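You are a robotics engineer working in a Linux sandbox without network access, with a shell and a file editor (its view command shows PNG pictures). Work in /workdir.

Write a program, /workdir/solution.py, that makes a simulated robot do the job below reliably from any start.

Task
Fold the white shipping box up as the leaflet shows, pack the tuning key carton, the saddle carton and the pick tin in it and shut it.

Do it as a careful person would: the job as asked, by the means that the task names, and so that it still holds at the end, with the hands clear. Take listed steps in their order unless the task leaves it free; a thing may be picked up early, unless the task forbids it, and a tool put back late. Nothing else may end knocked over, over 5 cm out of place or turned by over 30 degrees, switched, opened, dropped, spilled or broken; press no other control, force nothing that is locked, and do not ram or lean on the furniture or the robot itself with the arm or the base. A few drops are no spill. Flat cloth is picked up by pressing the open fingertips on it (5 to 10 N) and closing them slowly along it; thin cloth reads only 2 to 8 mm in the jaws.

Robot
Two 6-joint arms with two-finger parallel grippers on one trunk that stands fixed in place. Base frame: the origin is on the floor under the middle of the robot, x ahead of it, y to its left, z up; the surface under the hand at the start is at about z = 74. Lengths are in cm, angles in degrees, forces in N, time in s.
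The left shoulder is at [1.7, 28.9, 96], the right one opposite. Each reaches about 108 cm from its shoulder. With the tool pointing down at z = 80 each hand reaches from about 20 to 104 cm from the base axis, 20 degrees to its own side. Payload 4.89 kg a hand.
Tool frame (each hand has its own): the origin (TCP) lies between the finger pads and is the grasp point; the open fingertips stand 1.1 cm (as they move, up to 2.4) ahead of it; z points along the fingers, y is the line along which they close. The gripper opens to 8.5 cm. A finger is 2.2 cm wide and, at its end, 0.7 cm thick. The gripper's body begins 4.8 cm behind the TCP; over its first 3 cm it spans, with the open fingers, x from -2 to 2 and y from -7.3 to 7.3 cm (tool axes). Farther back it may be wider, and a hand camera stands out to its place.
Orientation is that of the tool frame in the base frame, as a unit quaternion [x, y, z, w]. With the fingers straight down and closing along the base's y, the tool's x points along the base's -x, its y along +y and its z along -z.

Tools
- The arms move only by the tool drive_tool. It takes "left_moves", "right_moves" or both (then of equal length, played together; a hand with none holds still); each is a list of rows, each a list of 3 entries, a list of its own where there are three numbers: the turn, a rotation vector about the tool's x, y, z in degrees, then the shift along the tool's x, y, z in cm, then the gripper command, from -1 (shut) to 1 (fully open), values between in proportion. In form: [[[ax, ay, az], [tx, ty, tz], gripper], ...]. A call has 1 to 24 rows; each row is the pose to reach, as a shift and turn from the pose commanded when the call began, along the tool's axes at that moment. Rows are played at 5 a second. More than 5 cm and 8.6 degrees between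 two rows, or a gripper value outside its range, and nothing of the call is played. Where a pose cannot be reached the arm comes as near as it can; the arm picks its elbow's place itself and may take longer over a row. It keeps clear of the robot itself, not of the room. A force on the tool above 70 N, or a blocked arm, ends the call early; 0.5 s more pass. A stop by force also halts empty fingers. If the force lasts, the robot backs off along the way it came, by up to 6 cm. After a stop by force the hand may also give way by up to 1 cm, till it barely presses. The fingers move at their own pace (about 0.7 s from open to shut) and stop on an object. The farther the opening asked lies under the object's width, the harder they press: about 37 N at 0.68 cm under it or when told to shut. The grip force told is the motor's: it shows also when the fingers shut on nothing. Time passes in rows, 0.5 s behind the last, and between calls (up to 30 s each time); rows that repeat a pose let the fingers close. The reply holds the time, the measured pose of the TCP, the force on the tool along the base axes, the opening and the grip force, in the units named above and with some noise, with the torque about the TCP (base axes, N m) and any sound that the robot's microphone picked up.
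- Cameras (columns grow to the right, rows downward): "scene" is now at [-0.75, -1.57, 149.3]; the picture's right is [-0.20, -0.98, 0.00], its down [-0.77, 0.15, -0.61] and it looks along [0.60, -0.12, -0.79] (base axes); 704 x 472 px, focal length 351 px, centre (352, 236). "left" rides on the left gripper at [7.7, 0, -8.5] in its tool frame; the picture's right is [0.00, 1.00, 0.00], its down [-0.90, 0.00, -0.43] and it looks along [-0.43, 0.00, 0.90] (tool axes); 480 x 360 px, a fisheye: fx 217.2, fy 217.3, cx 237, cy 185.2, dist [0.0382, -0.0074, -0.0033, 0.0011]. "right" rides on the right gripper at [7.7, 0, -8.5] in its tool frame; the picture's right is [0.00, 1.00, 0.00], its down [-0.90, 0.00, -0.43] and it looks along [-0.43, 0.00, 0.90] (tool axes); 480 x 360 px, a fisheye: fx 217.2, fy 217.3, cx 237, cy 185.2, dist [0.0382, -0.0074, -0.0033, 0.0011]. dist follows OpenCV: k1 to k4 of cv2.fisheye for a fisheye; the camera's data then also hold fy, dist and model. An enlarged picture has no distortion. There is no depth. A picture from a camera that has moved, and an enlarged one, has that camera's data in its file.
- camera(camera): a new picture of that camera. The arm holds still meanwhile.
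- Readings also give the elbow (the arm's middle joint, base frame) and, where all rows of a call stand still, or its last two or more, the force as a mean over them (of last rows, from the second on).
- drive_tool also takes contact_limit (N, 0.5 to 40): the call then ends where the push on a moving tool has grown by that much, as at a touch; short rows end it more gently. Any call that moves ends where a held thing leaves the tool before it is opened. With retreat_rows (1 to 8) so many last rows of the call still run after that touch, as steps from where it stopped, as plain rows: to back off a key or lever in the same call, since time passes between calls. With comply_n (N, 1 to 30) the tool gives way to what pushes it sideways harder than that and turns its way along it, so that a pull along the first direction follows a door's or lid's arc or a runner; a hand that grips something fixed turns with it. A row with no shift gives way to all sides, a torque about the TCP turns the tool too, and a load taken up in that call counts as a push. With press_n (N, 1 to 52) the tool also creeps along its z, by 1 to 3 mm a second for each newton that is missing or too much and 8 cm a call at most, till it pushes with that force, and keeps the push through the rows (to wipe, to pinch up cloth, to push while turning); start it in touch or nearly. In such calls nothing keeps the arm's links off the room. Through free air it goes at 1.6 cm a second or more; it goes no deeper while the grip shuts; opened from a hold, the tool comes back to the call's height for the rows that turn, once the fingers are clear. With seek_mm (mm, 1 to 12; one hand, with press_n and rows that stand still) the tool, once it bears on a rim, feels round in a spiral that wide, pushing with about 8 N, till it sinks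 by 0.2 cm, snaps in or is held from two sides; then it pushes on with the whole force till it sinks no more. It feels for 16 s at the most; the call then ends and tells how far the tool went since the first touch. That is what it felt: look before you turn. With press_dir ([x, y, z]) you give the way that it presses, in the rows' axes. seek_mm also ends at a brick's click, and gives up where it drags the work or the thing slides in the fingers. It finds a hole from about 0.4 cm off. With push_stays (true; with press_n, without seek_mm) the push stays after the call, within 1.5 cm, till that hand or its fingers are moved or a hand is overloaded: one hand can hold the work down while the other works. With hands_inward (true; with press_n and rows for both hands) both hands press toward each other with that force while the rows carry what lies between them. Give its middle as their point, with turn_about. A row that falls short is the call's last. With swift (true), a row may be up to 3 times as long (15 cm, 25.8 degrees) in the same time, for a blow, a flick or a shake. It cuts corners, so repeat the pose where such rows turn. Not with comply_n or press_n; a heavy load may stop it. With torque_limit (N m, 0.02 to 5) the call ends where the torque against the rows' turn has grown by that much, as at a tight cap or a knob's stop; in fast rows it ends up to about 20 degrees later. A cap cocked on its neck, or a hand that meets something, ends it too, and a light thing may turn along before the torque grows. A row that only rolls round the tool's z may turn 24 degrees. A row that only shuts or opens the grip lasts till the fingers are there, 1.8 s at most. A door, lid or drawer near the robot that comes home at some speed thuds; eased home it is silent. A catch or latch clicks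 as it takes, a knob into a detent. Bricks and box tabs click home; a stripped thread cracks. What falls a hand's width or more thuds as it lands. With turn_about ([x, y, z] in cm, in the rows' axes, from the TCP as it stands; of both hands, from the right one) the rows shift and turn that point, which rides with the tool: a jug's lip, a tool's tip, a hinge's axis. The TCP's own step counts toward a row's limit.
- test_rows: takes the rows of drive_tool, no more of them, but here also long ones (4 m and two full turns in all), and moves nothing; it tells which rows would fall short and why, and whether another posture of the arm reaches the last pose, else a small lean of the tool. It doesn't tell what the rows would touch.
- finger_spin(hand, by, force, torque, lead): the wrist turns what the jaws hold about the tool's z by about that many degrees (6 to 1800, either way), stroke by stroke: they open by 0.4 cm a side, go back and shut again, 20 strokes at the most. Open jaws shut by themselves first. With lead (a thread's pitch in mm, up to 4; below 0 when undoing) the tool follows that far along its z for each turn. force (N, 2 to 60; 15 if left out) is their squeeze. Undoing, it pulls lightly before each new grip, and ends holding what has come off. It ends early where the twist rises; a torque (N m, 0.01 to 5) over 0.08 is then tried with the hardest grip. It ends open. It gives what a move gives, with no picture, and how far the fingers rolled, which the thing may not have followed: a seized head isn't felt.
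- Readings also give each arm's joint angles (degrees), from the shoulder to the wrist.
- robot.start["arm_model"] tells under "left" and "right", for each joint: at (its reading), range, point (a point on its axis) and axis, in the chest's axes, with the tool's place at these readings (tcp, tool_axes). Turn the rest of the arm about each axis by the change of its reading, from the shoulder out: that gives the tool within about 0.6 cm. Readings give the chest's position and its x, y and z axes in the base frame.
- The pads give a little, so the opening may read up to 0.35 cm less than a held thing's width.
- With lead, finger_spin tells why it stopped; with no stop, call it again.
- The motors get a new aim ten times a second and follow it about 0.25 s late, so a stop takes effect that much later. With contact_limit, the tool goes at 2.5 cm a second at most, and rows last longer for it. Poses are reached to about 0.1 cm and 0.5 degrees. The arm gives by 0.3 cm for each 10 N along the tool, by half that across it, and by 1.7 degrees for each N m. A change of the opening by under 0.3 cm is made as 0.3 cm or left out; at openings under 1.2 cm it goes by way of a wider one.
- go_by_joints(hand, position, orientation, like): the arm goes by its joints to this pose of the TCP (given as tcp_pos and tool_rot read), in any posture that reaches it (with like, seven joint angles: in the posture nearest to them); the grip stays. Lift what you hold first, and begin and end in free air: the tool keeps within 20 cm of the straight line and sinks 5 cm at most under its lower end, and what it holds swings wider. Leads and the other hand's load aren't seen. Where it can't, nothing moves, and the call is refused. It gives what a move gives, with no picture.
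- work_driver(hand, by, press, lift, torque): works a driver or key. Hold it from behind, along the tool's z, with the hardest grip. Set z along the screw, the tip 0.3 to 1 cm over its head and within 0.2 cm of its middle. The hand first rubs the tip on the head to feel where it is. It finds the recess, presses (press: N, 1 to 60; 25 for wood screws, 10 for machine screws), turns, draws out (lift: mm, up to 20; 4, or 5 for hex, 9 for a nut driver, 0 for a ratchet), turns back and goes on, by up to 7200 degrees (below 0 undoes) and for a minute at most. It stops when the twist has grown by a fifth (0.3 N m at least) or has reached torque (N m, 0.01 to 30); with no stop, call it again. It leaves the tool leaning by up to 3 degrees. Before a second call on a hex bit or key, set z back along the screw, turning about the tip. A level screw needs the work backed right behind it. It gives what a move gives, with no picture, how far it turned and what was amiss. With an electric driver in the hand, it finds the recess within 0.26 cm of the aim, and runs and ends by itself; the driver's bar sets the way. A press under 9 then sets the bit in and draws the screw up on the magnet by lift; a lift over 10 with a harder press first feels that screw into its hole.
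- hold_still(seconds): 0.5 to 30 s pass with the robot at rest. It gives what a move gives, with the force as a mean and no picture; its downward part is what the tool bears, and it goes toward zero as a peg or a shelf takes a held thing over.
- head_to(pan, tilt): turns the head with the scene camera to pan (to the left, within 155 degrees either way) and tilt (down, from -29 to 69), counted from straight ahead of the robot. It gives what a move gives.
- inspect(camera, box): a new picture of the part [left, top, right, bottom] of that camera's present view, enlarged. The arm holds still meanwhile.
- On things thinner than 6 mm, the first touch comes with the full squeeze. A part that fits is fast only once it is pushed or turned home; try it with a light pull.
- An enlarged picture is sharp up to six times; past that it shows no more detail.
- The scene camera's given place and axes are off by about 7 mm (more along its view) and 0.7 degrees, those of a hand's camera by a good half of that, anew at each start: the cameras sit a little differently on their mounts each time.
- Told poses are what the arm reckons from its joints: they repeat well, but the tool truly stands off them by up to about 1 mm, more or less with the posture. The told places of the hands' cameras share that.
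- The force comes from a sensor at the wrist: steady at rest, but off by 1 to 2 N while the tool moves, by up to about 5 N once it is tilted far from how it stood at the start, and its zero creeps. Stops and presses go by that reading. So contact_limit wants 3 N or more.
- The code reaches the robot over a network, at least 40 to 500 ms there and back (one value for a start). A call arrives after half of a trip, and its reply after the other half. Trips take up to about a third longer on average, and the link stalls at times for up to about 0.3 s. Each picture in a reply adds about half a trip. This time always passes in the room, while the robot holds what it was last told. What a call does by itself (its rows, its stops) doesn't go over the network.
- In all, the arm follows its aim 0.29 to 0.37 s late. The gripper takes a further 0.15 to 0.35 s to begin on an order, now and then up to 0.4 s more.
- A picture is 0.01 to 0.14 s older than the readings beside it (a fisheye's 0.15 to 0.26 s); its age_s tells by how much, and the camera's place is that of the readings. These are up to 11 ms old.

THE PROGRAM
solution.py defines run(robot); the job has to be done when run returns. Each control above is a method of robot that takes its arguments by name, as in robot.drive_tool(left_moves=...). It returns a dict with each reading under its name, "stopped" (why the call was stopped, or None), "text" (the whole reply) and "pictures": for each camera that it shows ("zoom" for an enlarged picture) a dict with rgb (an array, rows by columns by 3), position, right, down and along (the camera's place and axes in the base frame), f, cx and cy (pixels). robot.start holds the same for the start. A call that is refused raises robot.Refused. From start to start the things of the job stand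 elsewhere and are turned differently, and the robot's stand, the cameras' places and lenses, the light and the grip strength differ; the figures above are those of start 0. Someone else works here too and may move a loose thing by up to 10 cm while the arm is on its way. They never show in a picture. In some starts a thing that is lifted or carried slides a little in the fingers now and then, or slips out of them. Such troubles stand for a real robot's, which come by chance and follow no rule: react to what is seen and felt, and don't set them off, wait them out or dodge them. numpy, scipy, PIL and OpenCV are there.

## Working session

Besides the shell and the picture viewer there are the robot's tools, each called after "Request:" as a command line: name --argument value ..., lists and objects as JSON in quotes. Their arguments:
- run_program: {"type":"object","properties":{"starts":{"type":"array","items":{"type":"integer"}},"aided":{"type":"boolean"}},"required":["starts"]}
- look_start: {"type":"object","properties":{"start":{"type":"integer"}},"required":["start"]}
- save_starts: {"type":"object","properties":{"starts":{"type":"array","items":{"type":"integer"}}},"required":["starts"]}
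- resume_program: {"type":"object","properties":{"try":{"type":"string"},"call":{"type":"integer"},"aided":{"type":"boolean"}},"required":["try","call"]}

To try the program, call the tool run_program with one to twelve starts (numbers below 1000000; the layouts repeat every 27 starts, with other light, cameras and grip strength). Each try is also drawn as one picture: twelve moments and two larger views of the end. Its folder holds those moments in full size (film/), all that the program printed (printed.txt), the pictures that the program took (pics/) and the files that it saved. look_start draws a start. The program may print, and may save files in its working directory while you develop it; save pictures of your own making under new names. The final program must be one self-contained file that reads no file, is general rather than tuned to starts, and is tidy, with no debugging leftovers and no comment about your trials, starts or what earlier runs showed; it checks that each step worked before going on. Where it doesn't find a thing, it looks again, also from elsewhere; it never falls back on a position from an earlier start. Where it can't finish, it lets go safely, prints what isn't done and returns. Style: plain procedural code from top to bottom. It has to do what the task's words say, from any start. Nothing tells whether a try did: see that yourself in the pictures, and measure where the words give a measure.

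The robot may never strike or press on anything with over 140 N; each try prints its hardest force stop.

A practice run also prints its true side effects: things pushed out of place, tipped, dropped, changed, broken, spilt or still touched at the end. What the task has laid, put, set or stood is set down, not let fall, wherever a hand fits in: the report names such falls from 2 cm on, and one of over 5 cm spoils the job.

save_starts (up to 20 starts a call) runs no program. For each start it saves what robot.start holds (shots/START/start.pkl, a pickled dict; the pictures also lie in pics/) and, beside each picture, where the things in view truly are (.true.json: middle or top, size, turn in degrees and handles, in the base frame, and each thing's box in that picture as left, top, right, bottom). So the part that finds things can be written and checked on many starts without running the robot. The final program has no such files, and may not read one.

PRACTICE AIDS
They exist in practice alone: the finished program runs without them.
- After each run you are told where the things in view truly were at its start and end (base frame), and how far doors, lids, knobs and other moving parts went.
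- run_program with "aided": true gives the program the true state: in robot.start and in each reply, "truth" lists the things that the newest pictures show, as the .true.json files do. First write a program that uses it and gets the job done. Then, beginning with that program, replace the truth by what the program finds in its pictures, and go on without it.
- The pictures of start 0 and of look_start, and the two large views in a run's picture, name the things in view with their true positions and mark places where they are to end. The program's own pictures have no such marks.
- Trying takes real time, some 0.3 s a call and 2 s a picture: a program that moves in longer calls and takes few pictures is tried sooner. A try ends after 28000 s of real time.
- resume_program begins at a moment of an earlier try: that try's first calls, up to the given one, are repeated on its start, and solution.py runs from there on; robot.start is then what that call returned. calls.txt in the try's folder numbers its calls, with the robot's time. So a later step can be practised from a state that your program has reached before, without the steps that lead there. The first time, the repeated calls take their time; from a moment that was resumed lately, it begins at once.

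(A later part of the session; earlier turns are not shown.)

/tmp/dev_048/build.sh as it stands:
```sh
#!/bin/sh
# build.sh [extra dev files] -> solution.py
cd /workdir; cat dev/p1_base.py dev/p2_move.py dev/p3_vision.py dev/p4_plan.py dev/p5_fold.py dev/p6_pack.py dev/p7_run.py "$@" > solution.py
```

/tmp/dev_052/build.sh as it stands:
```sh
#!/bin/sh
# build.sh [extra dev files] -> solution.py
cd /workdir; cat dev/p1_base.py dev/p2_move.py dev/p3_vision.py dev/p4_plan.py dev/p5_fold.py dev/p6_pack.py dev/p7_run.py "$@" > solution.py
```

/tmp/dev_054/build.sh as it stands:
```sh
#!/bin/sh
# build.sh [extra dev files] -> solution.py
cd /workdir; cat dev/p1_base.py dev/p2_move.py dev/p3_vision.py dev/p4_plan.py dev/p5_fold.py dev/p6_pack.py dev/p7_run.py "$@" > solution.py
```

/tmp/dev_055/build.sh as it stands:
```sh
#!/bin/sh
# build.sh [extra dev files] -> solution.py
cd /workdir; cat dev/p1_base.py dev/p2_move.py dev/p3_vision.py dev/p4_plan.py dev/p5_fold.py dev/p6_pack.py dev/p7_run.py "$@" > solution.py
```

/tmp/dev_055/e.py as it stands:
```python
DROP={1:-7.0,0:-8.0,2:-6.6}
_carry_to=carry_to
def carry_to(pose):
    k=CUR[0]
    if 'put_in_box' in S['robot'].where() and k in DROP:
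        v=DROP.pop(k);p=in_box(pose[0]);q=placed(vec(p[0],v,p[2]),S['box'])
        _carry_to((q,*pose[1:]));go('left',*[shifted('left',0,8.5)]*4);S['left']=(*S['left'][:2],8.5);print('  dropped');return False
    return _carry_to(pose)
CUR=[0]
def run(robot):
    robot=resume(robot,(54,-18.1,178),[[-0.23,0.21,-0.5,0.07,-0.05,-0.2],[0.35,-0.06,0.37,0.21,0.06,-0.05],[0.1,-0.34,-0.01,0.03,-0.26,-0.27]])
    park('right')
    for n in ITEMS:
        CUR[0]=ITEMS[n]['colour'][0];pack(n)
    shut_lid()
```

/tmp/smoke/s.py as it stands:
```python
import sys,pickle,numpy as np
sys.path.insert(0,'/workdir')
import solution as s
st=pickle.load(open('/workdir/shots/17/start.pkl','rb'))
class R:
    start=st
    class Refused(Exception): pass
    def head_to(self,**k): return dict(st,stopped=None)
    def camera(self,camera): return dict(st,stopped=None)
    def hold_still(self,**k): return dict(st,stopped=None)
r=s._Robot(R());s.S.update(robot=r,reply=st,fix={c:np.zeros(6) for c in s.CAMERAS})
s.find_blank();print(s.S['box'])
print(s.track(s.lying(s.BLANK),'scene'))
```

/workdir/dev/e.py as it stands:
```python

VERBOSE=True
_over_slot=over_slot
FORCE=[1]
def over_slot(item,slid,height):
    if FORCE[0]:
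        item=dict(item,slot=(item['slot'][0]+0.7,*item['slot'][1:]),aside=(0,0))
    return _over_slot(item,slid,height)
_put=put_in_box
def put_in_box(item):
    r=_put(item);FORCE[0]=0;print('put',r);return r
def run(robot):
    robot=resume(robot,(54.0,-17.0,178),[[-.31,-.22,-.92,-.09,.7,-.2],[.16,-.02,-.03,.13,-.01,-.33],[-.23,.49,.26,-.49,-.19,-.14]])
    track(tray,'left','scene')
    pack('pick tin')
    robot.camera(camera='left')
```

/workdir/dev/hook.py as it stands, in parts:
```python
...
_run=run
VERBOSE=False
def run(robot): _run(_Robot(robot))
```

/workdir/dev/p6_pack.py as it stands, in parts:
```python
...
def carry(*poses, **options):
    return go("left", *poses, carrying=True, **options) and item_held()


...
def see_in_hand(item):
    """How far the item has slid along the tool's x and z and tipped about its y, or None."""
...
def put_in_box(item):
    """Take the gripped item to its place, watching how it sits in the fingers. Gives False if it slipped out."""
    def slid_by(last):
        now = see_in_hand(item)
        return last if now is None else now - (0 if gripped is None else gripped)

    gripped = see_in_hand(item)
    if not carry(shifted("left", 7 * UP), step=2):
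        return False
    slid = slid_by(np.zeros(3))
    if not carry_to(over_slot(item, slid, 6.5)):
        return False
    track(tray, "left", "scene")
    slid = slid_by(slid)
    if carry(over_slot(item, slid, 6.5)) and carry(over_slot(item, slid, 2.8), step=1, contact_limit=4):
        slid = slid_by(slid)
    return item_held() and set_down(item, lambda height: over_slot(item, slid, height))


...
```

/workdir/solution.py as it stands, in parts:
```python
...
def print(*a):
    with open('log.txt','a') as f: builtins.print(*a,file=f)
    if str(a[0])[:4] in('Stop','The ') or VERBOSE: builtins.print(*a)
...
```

```bash
cd /workdir; python3 - <<'EOF'
p='dev/p6_pack.py';s=open(p).read()
old='''    gripped = see_in_hand(item)
    if not carry(shifted'''
new='''    gripped = see_in_hand(item)
    if gripped is not None and abs(gripped[2]) > 10:
        # It was propped on a neighbour and will fall flat toward it, so it is let go farther aside.
        item = dict(item, slot=np.add(item["slot"], (*item["aside"], 0)), aside=(0, 0))
    if not carry(shifted'''
assert old in s
s=s.replace(old,new);open(p,'w').write(s)
p='dev/e.py';s=open(p).read()
s=s.replace("item=dict(item,slot=(item['slot'][0]+0.7,*item['slot'][1:]),aside=(0,0))","item=dict(item,slot=(-3.55,-.6,5),aside=(0,0))").replace("VERBOSE=True","VERBOSE=False")
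open(p,'w').write(s)
EOF
dev/build.sh dev/hook.py dev/e.py; python3 -c "import ast;ast.parse(open('solution.py').read())"
```

```text
(no output)
```

Request:
resume_program --try "056_start1039" --call 380 --aided true

```text
start 1039: the program ran to its end; ended at 794 s after 95 calls; force stops 0; side effects: none; picture: runs/059_start1039/film.png
truly, at the start (base frame, cm): white shipping box middle [55.5, -12.3, 74.1], turned 149.0 degrees; tuning key carton middle [54.8, 15.5, 75.2], turned -9.0 degrees; white shipping box inside top [55.4, -12.5, 74.3], turned 149.0 degrees; saddle carton middle [68.9, 18.0, 75.0], turned 157.0 degrees; pick tin middle [80.5, 12.1, 74.9], turned -26.0 degrees; folded yellow t-shirt middle [55.2, 35.5, 77.1], turned -89.0 degrees; folded yellow t-shirt middle [55.5, 35.9, 75.0], turned -91.0 degrees; white shipping box left back ear middle [59.6, -26.6, 74.1], turned to 0.0 degrees (shut 90.0, open 0.0); white shipping box back wall middle [50.2, -21.2, 74.1], turned to -0.0 degrees (shut 90.0, open 0.0); white shipping box left side middle [64.8, -17.8, 74.1], turned to -0.0 degrees (shut 90.0, open 0.0); white shipping box left lid wing middle [53.4, -34.9, 74.1], turned to 0.0 degrees (shut 90.0, open 0.0); white shipping box lid middle [45.2, -29.6, 74.1], turned to 0.0 degrees (shut 90.0, open 0.0); white shipping box right back ear middle [41.0, -15.6, 74.1], turned to 0.0 degrees (shut 90.0, open 0.0); white shipping box left front ear middle [70.0, -9.0, 74.1], turned to -0.0 degrees (shut 90.0, open 0.0); white shipping box right side middle [46.2, -6.8, 74.1], turned to -0.0 degrees (shut 90.0, open 0.0); white shipping box front wall middle [60.7, -3.4, 74.1], turned to -0.0 degrees (shut 90.0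, open 0.0)
truly, at the end (base frame, cm): white shipping box middle [54.0, -17.1, 74.1], turned 178.0 degrees; tuning key carton middle [51.2, -15.9, 75.5], turned -2.0 degrees; white shipping box inside top [54.0, -17.3, 74.3], turned 178.0 degrees; saddle carton middle [53.1, -21.1, 75.3], turned 178.0 degrees; pick tin middle [57.7, -16.6, 75.3], turned -20.0 degrees; white shipping box wall top middle [54.2, -9.8, 79.5], turned to 87.1 degrees (shut 90.0, open 0.0); white shipping box left side middle [62.1, -17.4, 76.8], turned to 89.8 degrees (shut 90.0, open 0.0); white shipping box inner wall middle [54.2, -10.2, 76.9], turned to 92.1 degrees (shut 90.0, open 0.0); white shipping box front wall middle [54.2, -9.4, 76.8], turned to 89.5 degrees (shut 90.0, open 0.0); white shipping box left back ear middle [59.0, -24.8, 76.8], turned to 86.0 degrees (shut 90.0, open 0.0); white shipping box back wall middle [53.7, -26.9, 75.8], turned to 38.8 degrees (shut 90.0, open 0.0); white shipping box right side middle [45.8, -16.9, 76.8], turned to 90.1 degrees (shut 90.0, open 0.0); white shipping box right back ear middle [48.5, -24.5, 76.8], turned to 86.4 degrees (shut 90.0, open 0.0); white shipping box left lid wing middle [61.2, -33.6, 83.8], turned to 89.7 degrees (shut 90.0, open 0.0); white shipping box lid middle [53.4, -34.4, 82.1], turned to 1.3 degrees (shut 90.0, open 0.0); white shipping box right lid wing middle [45.8, -33.1, 83.8], turned to 89.5 degrees (shut 90.0, open 0.0)
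truly, parts that move: white shipping box left back ear turns from 90 (shut) to 0 (open) degrees: 0 at the start, 0 to 86 on the way, 86 at the end; white shipping box back wall turns from 90 (shut) to 0 (open) degrees: -0 at the start, -0 to 38.8 on the way, 38.8 at the end; white shipping box left side turns from 90 (shut) to 0 (open) degrees: -0 at the start, -0 to 89.8 on the way, 89.8 at the end; white shipping box left lid wing turns from 90 (shut) to 0 (open) degrees: 0 at the start, 0 to 89.7 on the way, 89.7 at the end; white shipping box lid turns from 90 (shut) to 0 (open) degrees: 0 at the start, 0 to 1.3 on the way, 1.3 at the end; white shipping box right back ear turns from 90 (shut) to 0 (open) degrees: 0 at the start, 0 to 86.4 on the way, 86.4 at the end; white shipping box left front ear turns from 90 (shut) to 0 (open) degrees: -0 at the start, -0 to -0 on the way, -0 at the end; white shipping box right side turns from 90 (shut) to 0 (open) degrees: -0 at the start, -0 to 90.1 on the way, 90.1 at the end
```

```bash
cd /workdir; grep -v TRACK runs/059_start1039/log.txt | cut -c1-160
```

```text
  [7] see pic scene [ 58.9 -16.9  40. ] NOTFLAT [ 1.  -0.2] z 76.3 t 29
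  [10] see pic left [ 57.9 -16.6  40.4]  [0.  0.1] z 76.3 t 29
  [24] in hand [-0.07 -0.19 14.52] w=5.12 f=16.9
  [27] in hand [ 0.06 -0.36 17.08] w=5.12 f=16.8
  [33] in hand [-0.   -0.33 16.24] w=5.12 f=15.9
  [37] in hand [-0.07 -0.31 14.71] w=5.12 f=16.1
put True
  [43] see pic left [ 57.2 -16.5  30.3]  [ 0.1 -0. ] z 76.5 t 35
  [50] drag [ 57.19 -16.52] -> [ 58.3  -16.57] met=True
  [54] see pic left [ 57.3 -16.5 -24.6]  [ 0.1 -0. ] z 76.5 t 34
  [68] in hand [-0.09 -0.43 20.13] w=5.16 f=16.5
  [71] in hand None w=5.16 f=17.0
  [77] in hand None w=5.16 f=16.7
  [81] in hand [-0.03 -0.47 21.35] w=5.16 f=16.5
put True
  [88] see pic left [ 57.8 -16.6 -29.3]  [ 0.1 -0. ] z 75.3 t 0
  [94] pat [ 57.79 -16.65] -> [ 58.29 -16.57] met=False
[94] t=793 packed pick tin [-3.66 -0.55  1.3 ] -18 0
```

```bash
cd /workdir; grep -h "in hand" runs/05[45]_*/log.txt | cut -c1-90 | head -30; dev/build.sh; cp solution.py /tmp/sol_final2.py; mkdir -p /tmp/dev_059 && cp dev/p[1-7]*.py /tmp/dev_059/
awk 'length>120{print FILENAME": "FNR}' solution.py; wc -l solution.py; python3 -m pyflakes solution.py 2>&1 | head; python3 - <<'EOF'
import ast,re
s=open('/workdir/solution.py').read();t=ast.parse(s)
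names=[n.name for n in t.body if isinstance(n,(ast.FunctionDef,ast.ClassDef))]+[x.id for n in t.body if isinstance(n,ast.Assign) for tg in n.targets for x in ast.walk(tg) if isinstance(x,ast.Name)]
print([n for n in names if len(re.findall(r'\b'+n+r'\b',s))<2])
print(re.findall(r'.*(?:truth|open\(|\.save|start \d|trial|debug).*',s))
EOF
cd /tmp/smoke && python3 s.py 2>&1 | tail -3; cat /tmp/chk.py
```

```text
  [461] in hand [-0.5   0.9   5.21] w=5.92 f=11.6
  [355] in hand [ 0.36 -0.83  6.71] w=5.17 f=19.6
  [391] in hand [ 0.19 -0.51  4.56] w=5.11 f=20.2
  [394] in hand [ 0.34 -0.95  6.72] w=5.11 f=20.6
  [404] in hand [ 0.1  -0.38  4.06] w=5.11 f=20.4
  [434] in hand [-0.42  0.79  7.44] w=5.96 f=9.0
  [334] in hand [ 0.12 -0.12  2.18] w=5.17 f=17.7
  [412] in hand [-0.48  0.96  2.71] w=5.97 f=7.7
  [416] in hand None w=5.97 f=7.9
  [412] in hand None w=5.97 f=8.8
  [416] in hand None w=5.97 f=8.5
  [326] in hand [ 0.02 -0.38  3.22] w=5.17 f=17.0
  [405] in hand None w=5.93 f=13.2
  [409] in hand None w=5.93 f=12.7
  [350] in hand [ 0.05 -0.22  3.69] w=5.17 f=17.0
  [437] in hand None w=5.95 f=7.2
  [353] in hand [ 0.1  -0.54  4.  ] w=5.16 f=20.4
  [356] in hand [ 0.05 -0.31  4.52] w=5.16 f=20.3
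  [362] in hand [ 0.13 -0.57  5.15] w=5.16 f=20.7
  [366] in hand [-0.05 -0.11  1.3 ] w=5.16 f=20.1
  [449] in hand [-0.22  0.66  5.11] w=5.97 f=9.7
  [337] in hand [-0.04 -0.17  2.85] w=5.19 f=17.5
  [433] in hand None w=5.96 f=7.5
  [437] in hand None w=5.96 f=6.6
  [356] in hand [ 0.04 -0.15  3.25] w=5.2 f=16.9
  [369] in hand [ 0.01 -0.25  2.32] w=5.2 f=17.6
  [468] in hand None w=5.92 f=12.3
  [320] in hand [ 0.3  -0.78  6.71] w=5.15 f=17.4
  [323] in hand [ 0.   -0.15  2.44] w=5.15 f=17.4
  [329] in hand [ 0.44 -1.15  6.46] w=5.15 f=18.2
1457 solution.py
python3.13: No module named pyflakes
[]
[]
    r=s._Robot(R());s.S.update(robot=r,reply=st,fix={c:np.zeros(6) for c in s.CAMERAS})
      ^^^^^^^^
AttributeError: module 'solution' has no attribute '_Robot'
import sys,glob,cv2,json,numpy as np,os
sys.path.insert(0,'/workdir');import solution as s
rows=[]
for d in sorted(glob.glob(f'/workdir/runs/{sys.argv[1]}_*')):
    L=sorted(glob.glob(d+'/pics/*_left.png'));best=None
    for f in L[-9:-2]:
        j=json.load(open(f[:-4]+'.json'));im=cv2.imread(f);rgb=im[...,::-1].astype(np.float32)+1
        n=min(s.coloured(np.ascontiguousarray(rgb),it).sum() for it in s.ITEMS.values())
        if j['along'][2]<-.85 and j['position'][2]>104 and n>50: best=im
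    a=best[20:260,110:370] if best is not None else np.zeros((240,260,3),np.uint8)
    b=cv2.resize(cv2.imread(L[-1])[0:300,78:403],(260,240))
    t=np.hstack([a,b]).copy();cv2.putText(t,d.split('start')[-1],(4,20),0,.7,(0,255,255),2);rows.append(t)
while len(rows)%3: rows.append(0*rows[0])
cv2.imwrite('/tmp/a.png',np.vstack([np.hstack(rows[i:i+3]) for i in range(0,len(rows),3)]))
```

Request:
run_program --starts '[2011,2018,2025,2032,2039,2046,2053,2060,2067,2074,2081,2088]'

```text
start 2011: the program ran to its end; ended at 734 s after 427 calls; force stops 0; side effects: none; picture: runs/060_start2011/film.png
truly, at the start (base frame, cm): white shipping box middle [55.5, -12.3, 74.1], turned 149.0 degrees; tuning key carton middle [54.8, 15.5, 75.2], turned -9.0 degrees; white shipping box inside top [55.4, -12.5, 74.3], turned 149.0 degrees; saddle carton middle [68.9, 18.0, 75.0], turned 157.0 degrees; pick tin middle [80.5, 12.1, 74.9], turned -26.0 degrees; folded yellow t-shirt middle [55.2, 35.5, 77.1], turned -89.0 degrees; white shipping box left back ear middle [59.6, -26.6, 74.1], turned to 0.0 degrees (shut 90.0, open 0.0); white shipping box left side middle [64.8, -17.8, 74.1], turned to -0.0 degrees (shut 90.0, open 0.0); folded yellow t-shirt middle [55.5, 35.9, 75.0], turned -91.0 degrees; white shipping box left lid wing middle [53.4, -34.9, 74.1], turned to 0.0 degrees (shut 90.0, open 0.0); white shipping box back wall middle [50.2, -21.2, 74.1], turned to -0.0 degrees (shut 90.0, open 0.0); white shipping box inner wall middle [63.8, 1.7, 74.1], turned to -0.0 degrees (shut 90.0, open 0.0); box leaflet middle [88.2, -21.7, 87.3], turned -95.0 degrees; white shipping box lid middle [45.2, -29.6, 74.1], turned to 0.0 degrees (shut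 90.0, open 0.0); white shipping box right front ear middle [51.4, 2.0, 74.1], turned to -0.0 degrees (shut 90.0, open 0.0); white shipping box wall top middle [62.3, -0.9, 74.1], turned to -0.0 degrees (shut 90.0, open 0.0)
truly, at the end (base frame, cm): white shipping box lid middle [53.9, -17.6, 79.7], turned to 90.9 degrees (shut 90.0, open 0.0); white shipping box right lid wing middle [46.2, -16.9, 77.6], turned to 89.5 degrees (shut 90.0, open 0.0); white shipping box wall top middle [54.2, -9.5, 79.5], turned to 88.2 degrees (shut 90.0, open 0.0); white shipping box right side middle [45.8, -16.6, 76.8], turned to 90.2 degrees (shut 90.0, open 0.0); white shipping box lid flap middle [54.2, -10.4, 77.7], turned to 88.6 degrees (shut 90.0, open 0.0); white shipping box inner wall middle [54.2, -9.9, 76.9], turned to 91.1 degrees (shut 90.0, open 0.0); white shipping box front wall middle [54.2, -9.2, 76.8], turned to 89.5 degrees (shut 90.0, open 0.0); white shipping box back wall middle [53.6, -24.7, 76.8], turned to 87.5 degrees (shut 90.0, open 0.0); white shipping box left side middle [62.1, -17.2, 76.8], turned to 89.2 degrees (shut 90.0, open 0.0); black power plug middle [54.4, -63.0, 74.6], turned -90.0 degrees; black power plug middle [54.4, -59.4, 74.6], turned -90.0 degrees; black power plug middle [54.4, -56.2, 74.6], turned -90.0 degrees; black power plug middle [54.4, -52.6, 74.6], turned -90.0 degrees; black power plug middle [54.4, -49.4, 74.6], turned -90.0 degrees; black power plug middle [54.4, -45.8, 74.6], turned -90.0 degrees; black power lead middle [64.9, -61.2, 74.3]
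truly, parts that move: white shipping box left back ear turns from 90 (shut) to 0 (open) degrees: 0 at the start, -57.5 to 144.2 on the way, 89.4 at the end; white shipping box left side turns from 90 (shut) to 0 (open) degrees: -0 at the start, -0 to 154.4 on the way, 89.2 at the end; white shipping box left lid wing turns from 90 (shut) to 0 (open) degrees: 0 at the start, 0 to 150.7 on the way, 89.3 at the end; white shipping box back wall turns from 90 (shut) to 0 (open) degrees: -0 at the start, -0 to 90.5 on the way, 87.5 at the end; white shipping box inner wall turns from 90 (shut) to 0 (open) degrees: -0 at the start, -0 to 108.6 on the way, 91.1 at the end; white shipping box lid turns from 90 (shut) to 0 (open) degrees: 0 at the start, -1.4 to 90.9 on the way, 90.9 at the end; white shipping box right front ear turns from 90 (shut) to 0 (open) degrees: -0 at the start, -51.6 to 145.9 on the way, 89.6 at the end; white shipping box wall top turns from 90 (shut) to 0 (open) degrees: -0 at the start, -0 to 97.7 on the way, 88.2 at the end
The box is folded, packed and shut.

start 2018: the program ran to its end; ended at 849 s after 494 calls; force stops 0; side effects: none; picture: runs/060_start2018/film.png
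truly, at the start (base frame, cm): white shipping box middle [64.4, -13.1, 74.1], turned 83.0 degrees; tuning key carton middle [69.1, 9.5, 75.2], turned -20.0 degrees; white shipping box inside top [64.2, -13.1, 74.3], turned 83.0 degrees; saddle carton middle [96.0, 12.9, 75.0], turned 6.0 degrees; pick tin middle [86.0, 13.1, 74.9], turned 116.0 degrees; folded yellow t-shirt middle [65.2, 35.6, 77.1], turned -89.0 degrees; folded yellow t-shirt middle [65.5, 36.0, 75.0], turned -91.0 degrees; white shipping box left side middle [63.1, -23.8, 74.1], turned to -0.0 degrees (shut 90.0, open 0.0); black power plug middle [64.4, -45.8, 74.6], turned -90.0 degrees; white shipping box left back ear middle [52.9, -22.6, 74.1], turned to 0.0 degrees (shut 90.0, open 0.0); white shipping box left front ear middle [73.3, -25.1, 74.1], turned to -0.0 degrees (shut 90.0, open 0.0); black power plug middle [64.4, -49.4, 74.6], turned -90.0 degrees; black power plug middle [64.4, -52.6, 74.6], turned -90.0 degrees; black power lead middle [75.0, -47.6, 74.3]; black power plug middle [64.4, -56.2, 74.6], turned -90.0 degrees; white shipping box back wall middle [54.2, -11.8, 74.1], turned to -0.0 degrees (shut 90.0, open 0.0)
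truly, at the end (base frame, cm): white shipping box lid middle [54.0, -17.7, 79.8], turned to 89.9 degrees (shut 90.0, open 0.0); white shipping box right lid wing middle [46.3, -17.0, 77.8], turned to 89.8 degrees (shut 90.0, open 0.0); white shipping box wall top middle [54.3, -9.6, 79.5], turned to 87.8 degrees (shut 90.0, open 0.0); white shipping box right side middle [45.9, -16.7, 76.8], turned to 90.0 degrees (shut 90.0, open 0.0); white shipping box lid flap middle [54.2, -10.4, 77.9], turned to 89.4 degrees (shut 90.0, open 0.0); white shipping box inner wall middle [54.2, -10.0, 76.9], turned to 91.4 degrees (shut 90.0, open 0.0); white shipping box back wall middle [53.8, -24.7, 76.8], turned to 87.4 degrees (shut 90.0, open 0.0); white shipping box front wall middle [54.3, -9.2, 76.8], turned to 89.5 degrees (shut 90.0, open 0.0); white shipping box left side middle [62.2, -17.2, 76.8], turned to 89.9 degrees (shut 90.0, open 0.0); black power plug middle [64.5, -63.0, 74.6], turned -90.0 degrees; black power plug middle [64.5, -59.4, 74.6], turned -90.0 degrees; black power plug middle [64.4, -56.2, 74.6], turned -90.0 degrees; black power plug middle [64.4, -52.6, 74.6], turned -90.0 degrees; black power plug middle [64.4, -49.4, 74.6], turned -90.0 degrees; black power plug middle [64.4, -45.8, 74.6], turned -90.0 degrees; black power lead middle [75.0, -61.2, 74.3]
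truly, parts that move: white shipping box left side turns from 90 (shut) to 0 (open) degrees: -0 at the start, -0 to 151.4 on the way, 89.9 at the end; white shipping box left back ear turns from 90 (shut) to 0 (open) degrees: 0 at the start, -46.6 to 147.3 on the way, 89.5 at the end; white shipping box left front ear turns from 90 (shut) to 0 (open) degrees: -0 at the start, -46.7 to 146.2 on the way, 89.6 at the end; white shipping box back wall turns from 90 (shut) to 0 (open) degrees: -0 at the start, -0 to 90.5 on the way, 87.4 at the end; white shipping box right back ear turns from 90 (shut) to 0 (open) degrees: 0 at the start, -47.9 to 147.6 on the way, 89.5 at the end; white shipping box right side turns from 90 (shut) to 0 (open) degrees: -0 at the start, -0 to 151.7 on the way, 90 at the end; white shipping box right lid wing turns from 90 (shut) to 0 (open) degrees: 0 at the start, 0 to 151.5 on the way, 89.8 at the end; white shipping box right front ear turns from 90 (shut) to 0 (open) degrees: -0 at the start, -48 to 147.1 on the way, 89.6 at the end
The box is folded, packed and shut.

start 2025: the program ran to its end; ended at 884 s after 507 calls; force stops 0; side effects: none; picture: runs/060_start2025/film.png
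truly, at the start (base frame, cm): white shipping box middle [58.6, -21.7, 74.1], turned 139.0 degrees; tuning key carton middle [64.3, 5.0, 75.2], turned -39.0 degrees; white shipping box inside top [58.5, -21.9, 74.3], turned 139.0 degrees; saddle carton middle [49.3, 3.9, 75.0], turned 115.0 degrees; pick tin middle [78.4, 16.5, 74.9], turned -131.0 degrees; folded yellow t-shirt middle [55.2, 30.5, 77.1], turned -89.0 degrees; white shipping box back wall middle [51.8, -29.5, 74.1], turned to -0.0 degrees (shut 90.0, open 0.0); folded yellow t-shirt middle [55.5, 30.9, 75.0], turned -91.0 degrees; white shipping box left back ear middle [60.0, -36.6, 74.1], turned to 0.0 degrees (shut 90.0, open 0.0); white shipping box lid middle [45.4, -37.0, 74.1], turned to 0.0 degrees (shut 90.0, open 0.0); white shipping box left lid wing middle [52.6, -43.6, 74.1], turned to 0.0 degrees (shut 90.0, open 0.0); white shipping box right back ear middle [43.7, -22.4, 74.1], turned to 0.0 degrees (shut 90.0, open 0.0); white shipping box left side middle [66.8, -28.8, 74.1], turned to -0.0 degrees (shut 90.0, open 0.0); white shipping box right lid wing middle [37.8, -30.8, 74.1], turned to 0.0 degrees (shut 90.0, open 0.0); white shipping box right side middle [50.4, -14.7, 74.1], turned to -0.0 degrees (shut 90.0, open 0.0); black power plug middle [54.4, -50.8, 74.6], turned -90.0 degrees
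truly, at the end (base frame, cm): white shipping box lid middle [53.9, -17.6, 79.5], turned to 92.0 degrees (shut 90.0, open 0.0); white shipping box right lid wing middle [46.2, -17.1, 77.5], turned to 88.5 degrees (shut 90.0, open 0.0); white shipping box wall top middle [54.1, -9.5, 79.5], turned to 85.9 degrees (shut 90.0, open 0.0); white shipping box right side middle [45.8, -16.7, 76.8], turned to 89.7 degrees (shut 90.0, open 0.0); white shipping box lid flap middle [54.1, -10.4, 77.4], turned to 87.7 degrees (shut 90.0, open 0.0); white shipping box inner wall middle [54.1, -9.9, 76.9], turned to 93.3 degrees (shut 90.0, open 0.0); white shipping box front wall middle [54.1, -9.2, 76.8], turned to 89.5 degrees (shut 90.0, open 0.0); white shipping box back wall middle [53.7, -24.7, 76.8], turned to 87.6 degrees (shut 90.0, open 0.0); white shipping box left side middle [62.1, -17.1, 76.8], turned to 89.8 degrees (shut 90.0, open 0.0); black power plug middle [54.4, -64.4, 74.6], turned -90.0 degrees; black power plug middle [54.4, -61.2, 74.6], turned -90.0 degrees; black power plug middle [54.4, -68.0, 74.6], turned -90.0 degrees; black power plug middle [54.4, -57.6, 74.6], turned -90.0 degrees; black power plug middle [54.4, -54.4, 74.6], turned -90.0 degrees; black power plug middle [54.4, -50.8, 74.6], turned -90.0 degrees; black power lead middle [64.9, -66.2, 74.3]
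truly, parts that move: white shipping box back wall turns from 90 (shut) to 0 (open) degrees: -0 at the start, -0 to 90.5 on the way, 87.6 at the end; white shipping box left back ear turns from 90 (shut) to 0 (open) degrees: 0 at the start, -52.4 to 147 on the way, 89.5 at the end; white shipping box lid turns from 90 (shut) to 0 (open) degrees: 0 at the start, 0 to 92 on the way, 92 at the end; white shipping box left lid wing turns from 90 (shut) to 0 (open) degrees: 0 at the start, 0 to 150.6 on the way, 89.1 at the end; white shipping box right back ear turns from 90 (shut) to 0 (open) degrees: 0 at the start, -45.8 to 147 on the way, 89.5 at the end; white shipping box left side turns from 90 (shut) to 0 (open) degrees: -0 at the start, -0 to 153 on the way, 89.8 at the end; white shipping box right lid wing turns from 90 (shut) to 0 (open) degrees: 0 at the start, 0 to 149.7 on the way, 88.5 at the end; white shipping box right side turns from 90 (shut) to 0 (open) degrees: -0 at the start, -0 to 151.1 on the way, 89.7 at the end
The box is folded, packed and shut.

start 2032: the program ran to its end; ended at 928 s after 519 calls; force stops 0; side effects: none; picture: runs/060_start2032/film.png
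truly, at the start (base frame, cm): white shipping box middle [60.6, -22.8, 74.1], turned -174.0 degrees; tuning key carton middle [49.1, -1.2, 75.2], turned -155.0 degrees; white shipping box inside top [60.6, -23.0, 74.3], turned -174.0 degrees; saddle carton middle [62.8, 2.1, 75.0], turned -17.0 degrees; pick tin middle [73.2, -0.6, 74.9], turned 91.0 degrees; white shipping box back wall middle [61.7, -33.1, 74.1], turned to -0.0 degrees (shut 90.0, open 0.0); white shipping box lid middle [62.7, -42.8, 74.1], turned to 0.0 degrees (shut 90.0, open 0.0); folded yellow t-shirt middle [55.2, 20.5, 77.1], turned -89.0 degrees; white shipping box right back ear middle [50.9, -34.1, 74.1], turned to 0.0 degrees (shut 90.0, open 0.0); white shipping box right lid wing middle [53.1, -44.2, 74.1], turned to 0.0 degrees (shut 90.0, open 0.0); folded yellow t-shirt middle [55.5, 21.0, 75.0], turned -91.0 degrees; white shipping box left back ear middle [72.4, -31.9, 74.1], turned to 0.0 degrees (shut 90.0, open 0.0); white shipping box left lid wing middle [72.4, -42.1, 74.1], turned to 0.0 degrees (shut 90.0, open 0.0); white shipping box lid flap middle [63.7, -52.1, 74.1], turned to 0.0 degrees (shut 90.0, open 0.0); white shipping box right side middle [49.9, -23.9, 74.1], turned to -0.0 degrees (shut 90.0, open 0.0); white shipping box left side middle [71.4, -21.7, 74.1], turned to -0.0 degrees (shut 90.0, open 0.0)
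truly, at the end (base frame, cm): white shipping box lid middle [53.8, -17.9, 79.6], turned to 91.1 degrees (shut 90.0, open 0.0); white shipping box right lid wing middle [46.1, -17.2, 77.6], turned to 88.6 degrees (shut 90.0, open 0.0); white shipping box wall top middle [54.2, -9.9, 79.5], turned to 88.1 degrees (shut 90.0, open 0.0); white shipping box right side middle [45.7, -16.8, 76.8], turned to 89.7 degrees (shut 90.0, open 0.0); white shipping box lid flap middle [54.2, -10.7, 77.6], turned to 88.4 degrees (shut 90.0, open 0.0); white shipping box inner wall middle [54.2, -10.3, 76.9], turned to 91.1 degrees (shut 90.0, open 0.0); white shipping box front wall middle [54.2, -9.5, 76.8], turned to 89.5 degrees (shut 90.0, open 0.0); white shipping box back wall middle [53.5, -25.0, 76.8], turned to 87.5 degrees (shut 90.0, open 0.0); white shipping box left side middle [62.0, -17.6, 76.8], turned to 90.1 degrees (shut 90.0, open 0.0); black power plug middle [54.5, -64.4, 74.6], turned -90.0 degrees; black power plug middle [54.5, -60.8, 74.6], turned -90.0 degrees; black power plug middle [54.5, -67.6, 74.6], turned -90.0 degrees; black power plug middle [54.5, -71.2, 74.6], turned -90.0 degrees; black power plug middle [54.5, -74.4, 74.6], turned -90.0 degrees; black power plug middle [54.5, -78.0, 74.6], turned -90.0 degrees; black power lead middle [65.0, -62.6, 74.3]
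truly, parts that move: white shipping box back wall turns from 90 (shut) to 0 (open) degrees: -0 at the start, -0 to 90.5 on the way, 87.5 at the end; white shipping box lid turns from 90 (shut) to 0 (open) degrees: 0 at the start, -2.4 to 91.1 on the way, 91.1 at the end; white shipping box right back ear turns from 90 (shut) to 0 (open) degrees: 0 at the start, -51.1 to 145.8 on the way, 89.5 at the end; white shipping box right lid wing turns from 90 (shut) to 0 (open) degrees: 0 at the start, 0 to 151.1 on the way, 88.6 at the end; white shipping box left back ear turns from 90 (shut) to 0 (open) degrees: 0 at the start, -43.3 to 147.8 on the way, 89.5 at the end; white shipping box left lid wing turns from 90 (shut) to 0 (open) degrees: 0 at the start, -0.1 to 151.3 on the way, 88.9 at the end; white shipping box lid flap turns from 90 (shut) to 0 (open) degrees: 0 at the start, -30.4 to 99.3 on the way, 88.4 at the end; white shipping box right side turns from 90 (shut) to 0 (open) degrees: -0 at the start, -0 to 152.6 on the way, 89.7 at the end
The box is folded, packed and shut.

start 2039: the program ran to its end; ended at 1046 s after 465 calls; force stops 0; side effects: none; picture: runs/060_start2039/film.png
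truly, at the start (base frame, cm): white shipping box middle [64.5, -7.1, 74.1], turned 171.0 degrees; tuning key carton middle [57.5, 13.6, 75.2], turned 46.0 degrees; white shipping box inside top [64.4, -7.3, 74.3], turned 171.0 degrees; saddle carton middle [93.2, 15.5, 75.0], turned -165.0 degrees; pick tin middle [81.5, 15.8, 74.9], turned 103.0 degrees; folded yellow t-shirt middle [65.2, 35.5, 77.1], turned -89.0 degrees; folded yellow t-shirt middle [65.5, 35.9, 75.0], turned -91.0 degrees; white shipping box lid middle [61.1, -27.0, 74.1], turned to 0.0 degrees (shut 90.0, open 0.0); white shipping box left lid wing middle [70.7, -28.9, 74.1], turned to 0.0 degrees (shut 90.0, open 0.0); white shipping box lid flap middle [59.6, -36.2, 74.1], turned to 0.0 degrees (shut 90.0, open 0.0); white shipping box back wall middle [62.8, -17.3, 74.1], turned to -0.0 degrees (shut 90.0, open 0.0); white shipping box right lid wing middle [51.5, -25.7, 74.1], turned to 0.0 degrees (shut 90.0, open 0.0); white shipping box left back ear middle [73.4, -19.0, 74.1], turned to 0.0 degrees (shut 90.0, open 0.0); white shipping box right back ear middle [52.1, -15.5, 74.1], turned to 0.0 degrees (shut 90.0, open 0.0); black power plug middle [64.4, -45.8, 74.6], turned -90.0 degrees; white shipping box inner wall middle [67.1, 8.9, 74.1], turned to -0.0 degrees (shut 90.0, open 0.0)
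truly, at the end (base frame, cm): white shipping box lid middle [54.0, -17.7, 79.7], turned to 90.5 degrees (shut 90.0, open 0.0); white shipping box right lid wing middle [46.3, -17.0, 77.7], turned to 89.0 degrees (shut 90.0, open 0.0); white shipping box wall top middle [54.2, -9.6, 79.5], turned to 88.9 degrees (shut 90.0, open 0.0); white shipping box right side middle [45.9, -16.7, 76.8], turned to 89.9 degrees (shut 90.0, open 0.0); white shipping box lid flap middle [54.2, -10.4, 77.8], turned to 88.9 degrees (shut 90.0, open 0.0); white shipping box inner wall middle [54.2, -10.0, 76.8], turned to 90.3 degrees (shut 90.0, open 0.0); white shipping box back wall middle [53.8, -24.7, 76.8], turned to 87.5 degrees (shut 90.0, open 0.0); white shipping box front wall middle [54.2, -9.2, 76.8], turned to 89.5 degrees (shut 90.0, open 0.0); white shipping box left side middle [62.2, -17.2, 76.8], turned to 90.1 degrees (shut 90.0, open 0.0); black power plug middle [64.4, -63.0, 74.6], turned -90.0 degrees; black power plug middle [64.4, -59.4, 74.6], turned -90.0 degrees; black power plug middle [64.4, -56.2, 74.6], turned -90.0 degrees; black power plug middle [64.4, -52.6, 74.6], turned -90.0 degrees; black power plug middle [64.4, -49.4, 74.6], turned -90.0 degrees; black power plug middle [64.4, -45.8, 74.6], turned -90.0 degrees; black power lead middle [74.9, -61.2, 74.3]
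truly, parts that move: white shipping box lid turns from 90 (shut) to 0 (open) degrees: 0 at the start, -3.1 to 90.5 on the way, 90.5 at the end; white shipping box left lid wing turns from 90 (shut) to 0 (open) degrees: 0 at the start, 0 to 150.4 on the way, 89.2 at the end; white shipping box lid flap turns from 90 (shut) to 0 (open) degrees: 0 at the start, -30.2 to 99 on the way, 88.9 at the end; white shipping box back wall turns from 90 (shut) to 0 (open) degrees: -0 at the start, -0 to 90.5 on the way, 87.5 at the end; white shipping box right lid wing turns from 90 (shut) to 0 (open) degrees: 0 at the start, 0 to 150 on the way, 89 at the end; white shipping box left back ear turns from 90 (shut) to 0 (open) degrees: 0 at the start, -57.2 to 147.6 on the way, 89.5 at the end; white shipping box right back ear turns from 90 (shut) to 0 (open) degrees: 0 at the start, -51.4 to 146.9 on the way, 89.5 at the end; white shipping box inner wall turns from 90 (shut) to 0 (open) degrees: -0 at the start, -0 to 109.7 on the way, 90.3 at the end
The box is folded, packed and shut.

start 2046: the program ran to its end; ended at 1104 s after 494 calls; force stops 0; side effects: none; picture: runs/060_start2046/film.png
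truly, at the start (base frame, cm): white shipping box middle [70.4, -1.0, 74.1], turned 169.0 degrees; tuning key carton middle [69.1, 21.9, 75.2], turned -164.0 degrees; white shipping box inside top [70.4, -1.2, 74.3], turned 169.0 degrees; saddle carton middle [81.5, 23.0, 75.0], turned -125.0 degrees; pick tin middle [95.6, 14.5, 74.9], turned 67.0 degrees; white shipping box right back ear middle [57.8, -9.0, 74.1], turned to 0.0 degrees (shut 90.0, open 0.0); white shipping box right lid wing middle [57.0, -19.2, 74.1], turned to 0.0 degrees (shut 90.0, open 0.0); folded yellow t-shirt middle [65.2, 40.5, 77.1], turned -89.0 degrees; white shipping box back wall middle [68.4, -11.1, 74.1], turned to 0.0 degrees (shut 90.0, open 0.0); white shipping box right side middle [59.8, 1.1, 74.1], turned to -0.0 degrees (shut 90.0, open 0.0); white shipping box lid middle [66.6, -20.7, 74.1], turned to 0.0 degrees (shut 90.0, open 0.0); folded yellow t-shirt middle [65.5, 40.9, 75.0], turned -91.0 degrees; white shipping box lid flap middle [64.8, -29.9, 74.1], turned to 0.0 degrees (shut 90.0, open 0.0); white shipping box left lid wing middle [76.0, -22.9, 74.1], turned to 0.0 degrees (shut 90.0, open 0.0); white shipping box right front ear middle [61.8, 11.1, 74.1], turned to -0.0 degrees (shut 90.0, open 0.0); white shipping box left back ear middle [79.1, -13.1, 74.1], turned to 0.0 degrees (shut 90.0, open 0.0)
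truly, at the end (base frame, cm): white shipping box lid middle [53.8, -17.9, 79.5], turned to 92.0 degrees (shut 90.0, open 0.0); white shipping box right lid wing middle [46.1, -17.3, 77.5], turned to 89.1 degrees (shut 90.0, open 0.0); white shipping box wall top middle [54.0, -9.8, 79.5], turned to 86.9 degrees (shut 90.0, open 0.0); white shipping box right side middle [45.6, -17.0, 76.8], turned to 89.9 degrees (shut 90.0, open 0.0); white shipping box lid flap middle [54.0, -10.7, 77.4], turned to 87.7 degrees (shut 90.0, open 0.0); white shipping box inner wall middle [54.0, -10.2, 76.9], turned to 92.3 degrees (shut 90.0, open 0.0); white shipping box front wall middle [54.0, -9.5, 76.8], turned to 89.5 degrees (shut 90.0, open 0.0); white shipping box back wall middle [53.6, -25.0, 76.8], turned to 87.6 degrees (shut 90.0, open 0.0); white shipping box left lid wing middle [61.5, -17.8, 77.5], turned to 88.9 degrees (shut 90.0, open 0.0); white shipping box left side middle [62.0, -17.4, 76.8], turned to 89.8 degrees (shut 90.0, open 0.0); black power plug middle [64.4, -58.0, 74.6], turned -90.0 degrees; black power plug middle [64.4, -54.4, 74.6], turned -90.0 degrees; black power plug middle [64.4, -51.2, 74.6], turned -90.0 degrees; black power plug middle [64.4, -40.8, 74.6], turned -90.0 degrees; black power plug middle [64.4, -47.6, 74.6], turned -90.0 degrees; black power plug middle [64.4, -44.4, 74.6], turned -90.0 degrees
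truly, parts that move: white shipping box right back ear turns from 90 (shut) to 0 (open) degrees: 0 at the start, -49.4 to 147 on the way, 89.5 at the end; white shipping box right lid wing turns from 90 (shut) to 0 (open) degrees: 0 at the start, 0 to 150.7 on the way, 89.1 at the end; white shipping box back wall turns from 90 (shut) to 0 (open) degrees: 0 at the start, 0 to 90.5 on the way, 87.6 at the end; white shipping box right side turns from 90 (shut) to 0 (open) degrees: -0 at the start, -0 to 152.1 on the way, 89.9 at the end; white shipping box lid turns from 90 (shut) to 0 (open) degrees: 0 at the start, -0.6 to 92 on the way, 92 at the end; white shipping box lid flap turns from 90 (shut) to 0 (open) degrees: 0 at the start, -29 to 98.6 on the way, 87.7 at the end; white shipping box left lid wing turns from 90 (shut) to 0 (open) degrees: 0 at the start, 0 to 150.5 on the way, 88.9 at the end; white shipping box right front ear turns from 90 (shut) to 0 (open) degrees: -0 at the start, -49.4 to 146.4 on the way, 89.6 at the end
The box is folded, packed and shut.

start 2053: the program ran to its end; ended at 813 s after 461 calls; force stops 0; side effects: none; picture: runs/060_start2053/film.png
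truly, at the start (base frame, cm): white shipping box middle [58.8, -9.7, 74.1], turned 172.0 degrees; tuning key carton middle [43.0, 4.2, 75.2], turned 114.0 degrees; white shipping box inside top [58.8, -9.9, 74.3], turned 172.0 degrees; saddle carton middle [67.4, 16.8, 75.0], turned 165.0 degrees; pick tin middle [78.7, 15.8, 74.9], turned -1.0 degrees; white shipping box back wall middle [57.5, -19.9, 74.1], turned to -0.0 degrees (shut 90.0, open 0.0); white shipping box lid middle [56.2, -29.6, 74.1], turned to 0.0 degrees (shut 90.0, open 0.0); white shipping box right back ear middle [46.8, -18.4, 74.1], turned to 0.0 degrees (shut 90.0, open 0.0); white shipping box right lid wing middle [46.5, -28.7, 74.1], turned to 0.0 degrees (shut 90.0, open 0.0); white shipping box left lid wing middle [65.8, -31.3, 74.1], turned to 0.0 degrees (shut 90.0, open 0.0); white shipping box left back ear middle [68.2, -21.3, 74.1], turned to 0.0 degrees (shut 90.0, open 0.0); folded yellow t-shirt middle [55.2, 35.5, 77.1], turned -89.0 degrees; white shipping box lid flap middle [54.9, -38.9, 74.1], turned to 0.0 degrees (shut 90.0, open 0.0); folded yellow t-shirt middle [55.5, 35.9, 75.0], turned -91.0 degrees; white shipping box right side middle [48.1, -8.3, 74.1], turned to -0.0 degrees (shut 90.0, open 0.0); white shipping box left side middle [69.6, -11.1, 74.1], turned to -0.0 degrees (shut 90.0, open 0.0)
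truly, at the end (base frame, cm): white shipping box lid middle [53.9, -17.6, 79.7], turned to 90.9 degrees (shut 90.0, open 0.0); white shipping box right lid wing middle [46.2, -16.8, 77.6], turned to 88.6 degrees (shut 90.0, open 0.0); white shipping box wall top middle [54.2, -9.5, 79.5], turned to 87.4 degrees (shut 90.0, open 0.0); white shipping box right side middle [45.8, -16.5, 76.8], turned to 90.0 degrees (shut 90.0, open 0.0); white shipping box lid flap middle [54.2, -10.3, 77.7], turned to 88.6 degrees (shut 90.0, open 0.0); white shipping box inner wall middle [54.2, -9.9, 76.9], turned to 91.9 degrees (shut 90.0, open 0.0); white shipping box back wall middle [53.6, -24.6, 76.8], turned to 87.5 degrees (shut 90.0, open 0.0); white shipping box front wall middle [54.3, -9.2, 76.8], turned to 89.5 degrees (shut 90.0, open 0.0); white shipping box left side middle [62.1, -17.2, 76.8], turned to 89.8 degrees (shut 90.0, open 0.0); black power plug middle [54.4, -63.0, 74.6], turned -90.0 degrees; black power plug middle [54.4, -59.4, 74.6], turned -90.0 degrees; black power plug middle [54.4, -56.2, 74.6], turned -90.0 degrees; black power plug middle [54.4, -52.6, 74.6], turned -90.0 degrees; black power plug middle [54.4, -49.4, 74.6], turned -90.0 degrees; black power plug middle [54.4, -45.8, 74.6], turned -90.0 degrees; black power lead middle [64.9, -61.2, 74.3]
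truly, parts that move: white shipping box back wall turns from 90 (shut) to 0 (open) degrees: -0 at the start, -0 to 90.5 on the way, 87.5 at the end; white shipping box lid turns from 90 (shut) to 0 (open) degrees: 0 at the start, -2.6 to 90.9 on the way, 90.9 at the end; white shipping box right back ear turns from 90 (shut) to 0 (open) degrees: 0 at the start, -48 to 147.3 on the way, 89.5 at the end; white shipping box right lid wing turns from 90 (shut) to 0 (open) degrees: 0 at the start, 0 to 150.3 on the way, 88.6 at the end; white shipping box left lid wing turns from 90 (shut) to 0 (open) degrees: 0 at the start, 0 to 150 on the way, 88.4 at the end; white shipping box left back ear turns from 90 (shut) to 0 (open) degrees: 0 at the start, -49.6 to 146.8 on the way, 89.5 at the end; white shipping box lid flap turns from 90 (shut) to 0 (open) degrees: 0 at the start, -29.3 to 99.8 on the way, 88.6 at the end; white shipping box right side turns from 90 (shut) to 0 (open) degrees: -0 at the start, -0 to 151.7 on the way, 90 at the end
The box is folded, packed and shut.

start 2060: the program ran to its end; ended at 916 s after 555 calls; force stops 0; side effects: none; picture: runs/060_start2060/film.png
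truly, at the start (base frame, cm): white shipping box middle [68.1, -27.9, 74.1], turned 179.0 degrees; tuning key carton middle [50.2, -2.0, 75.2], turned 162.0 degrees; white shipping box inside top [68.1, -28.0, 74.3], turned 179.0 degrees; saddle carton middle [66.7, -1.0, 75.0], turned -142.0 degrees; pick tin middle [91.9, -2.4, 74.9], turned -28.0 degrees; folded yellow t-shirt middle [60.2, 20.5, 77.1], turned -89.0 degrees; white shipping box right lid wing middle [58.0, -48.1, 74.1], turned to 0.0 degrees (shut 90.0, open 0.0); white shipping box right back ear middle [57.1, -37.9, 74.1], turned to 0.0 degrees (shut 90.0, open 0.0); folded yellow t-shirt middle [60.5, 20.9, 75.0], turned -91.0 degrees; white shipping box lid middle [67.7, -48.0, 74.1], turned to 0.0 degrees (shut 90.0, open 0.0); white shipping box back wall middle [67.9, -38.2, 74.1], turned to -0.0 degrees (shut 90.0, open 0.0); black power plug middle [59.4, -60.8, 74.6], turned -90.0 degrees; white shipping box right side middle [57.3, -27.7, 74.1], turned to -0.0 degrees (shut 90.0, open 0.0); white shipping box lid flap middle [67.5, -57.3, 74.1], turned to 0.0 degrees (shut 90.0, open 0.0); black power plug middle [59.4, -64.4, 74.6], turned -90.0 degrees; white shipping box left lid wing middle [77.4, -48.5, 74.1], turned to 0.0 degrees (shut 90.0, open 0.0)
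truly, at the end (base frame, cm): white shipping box lid middle [53.8, -18.7, 79.7], turned to 90.9 degrees (shut 90.0, open 0.0); white shipping box right lid wing middle [46.1, -18.1, 77.6], turned to 88.0 degrees (shut 90.0, open 0.0); white shipping box wall top middle [54.0, -10.6, 79.5], turned to 86.9 degrees (shut 90.0, open 0.0); white shipping box right side middle [45.7, -17.7, 76.8], turned to 89.7 degrees (shut 90.0, open 0.0); white shipping box lid flap middle [54.0, -11.4, 77.7], turned to 88.6 degrees (shut 90.0, open 0.0); white shipping box inner wall middle [54.0, -11.0, 76.9], turned to 92.3 degrees (shut 90.0, open 0.0); white shipping box front wall middle [54.1, -10.3, 76.8], turned to 89.5 degrees (shut 90.0, open 0.0); white shipping box back wall middle [53.7, -25.7, 76.8], turned to 87.5 degrees (shut 90.0, open 0.0); white shipping box left side middle [62.0, -18.2, 76.8], turned to 90.4 degrees (shut 90.0, open 0.0); black power plug middle [59.4, -64.4, 74.6], turned -90.0 degrees; black power plug middle [59.4, -60.8, 74.6], turned -90.0 degrees; black power plug middle [59.4, -67.6, 74.6], turned -90.0 degrees; black power plug middle [59.4, -71.2, 74.6], turned -90.0 degrees; black power plug middle [59.4, -74.4, 74.6], turned -90.0 degrees; black power plug middle [59.4, -78.0, 74.6], turned -90.0 degrees; black power lead middle [69.9, -62.6, 74.3]
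truly, parts that move: white shipping box right lid wing turns from 90 (shut) to 0 (open) degrees: 0 at the start, 0 to 149.7 on the way, 88 at the end; white shipping box right back ear turns from 90 (shut) to 0 (open) degrees: 0 at the start, -46.8 to 147 on the way, 89.5 at the end; white shipping box lid turns from 90 (shut) to 0 (open) degrees: 0 at the start, -0.8 to 90.9 on the way, 90.9 at the end; white shipping box back wall turns from 90 (shut) to 0 (open) degrees: -0 at the start, -0 to 90.5 on the way, 87.5 at the end; white shipping box right side turns from 90 (shut) to 0 (open) degrees: -0 at the start, -0 to 151.4 on the way, 89.7 at the end; white shipping box lid flap turns from 90 (shut) to 0 (open) degrees: 0 at the start, -30.8 to 98.2 on the way, 88.6 at the end; white shipping box left lid wing turns from 90 (shut) to 0 (open) degrees: 0 at the start, 0 to 150.5 on the way, 88.3 at the end; white shipping box inner wall turns from 90 (shut) to 0 (open) degrees: -0 at the start, -0 to 108.1 on the way, 92.3 at the end
The box is folded, packed and shut.

start 2067: the program ran to its end; ended at 882 s after 475 calls; force stops 0; side effects: none; picture: runs/060_start2067/film.png
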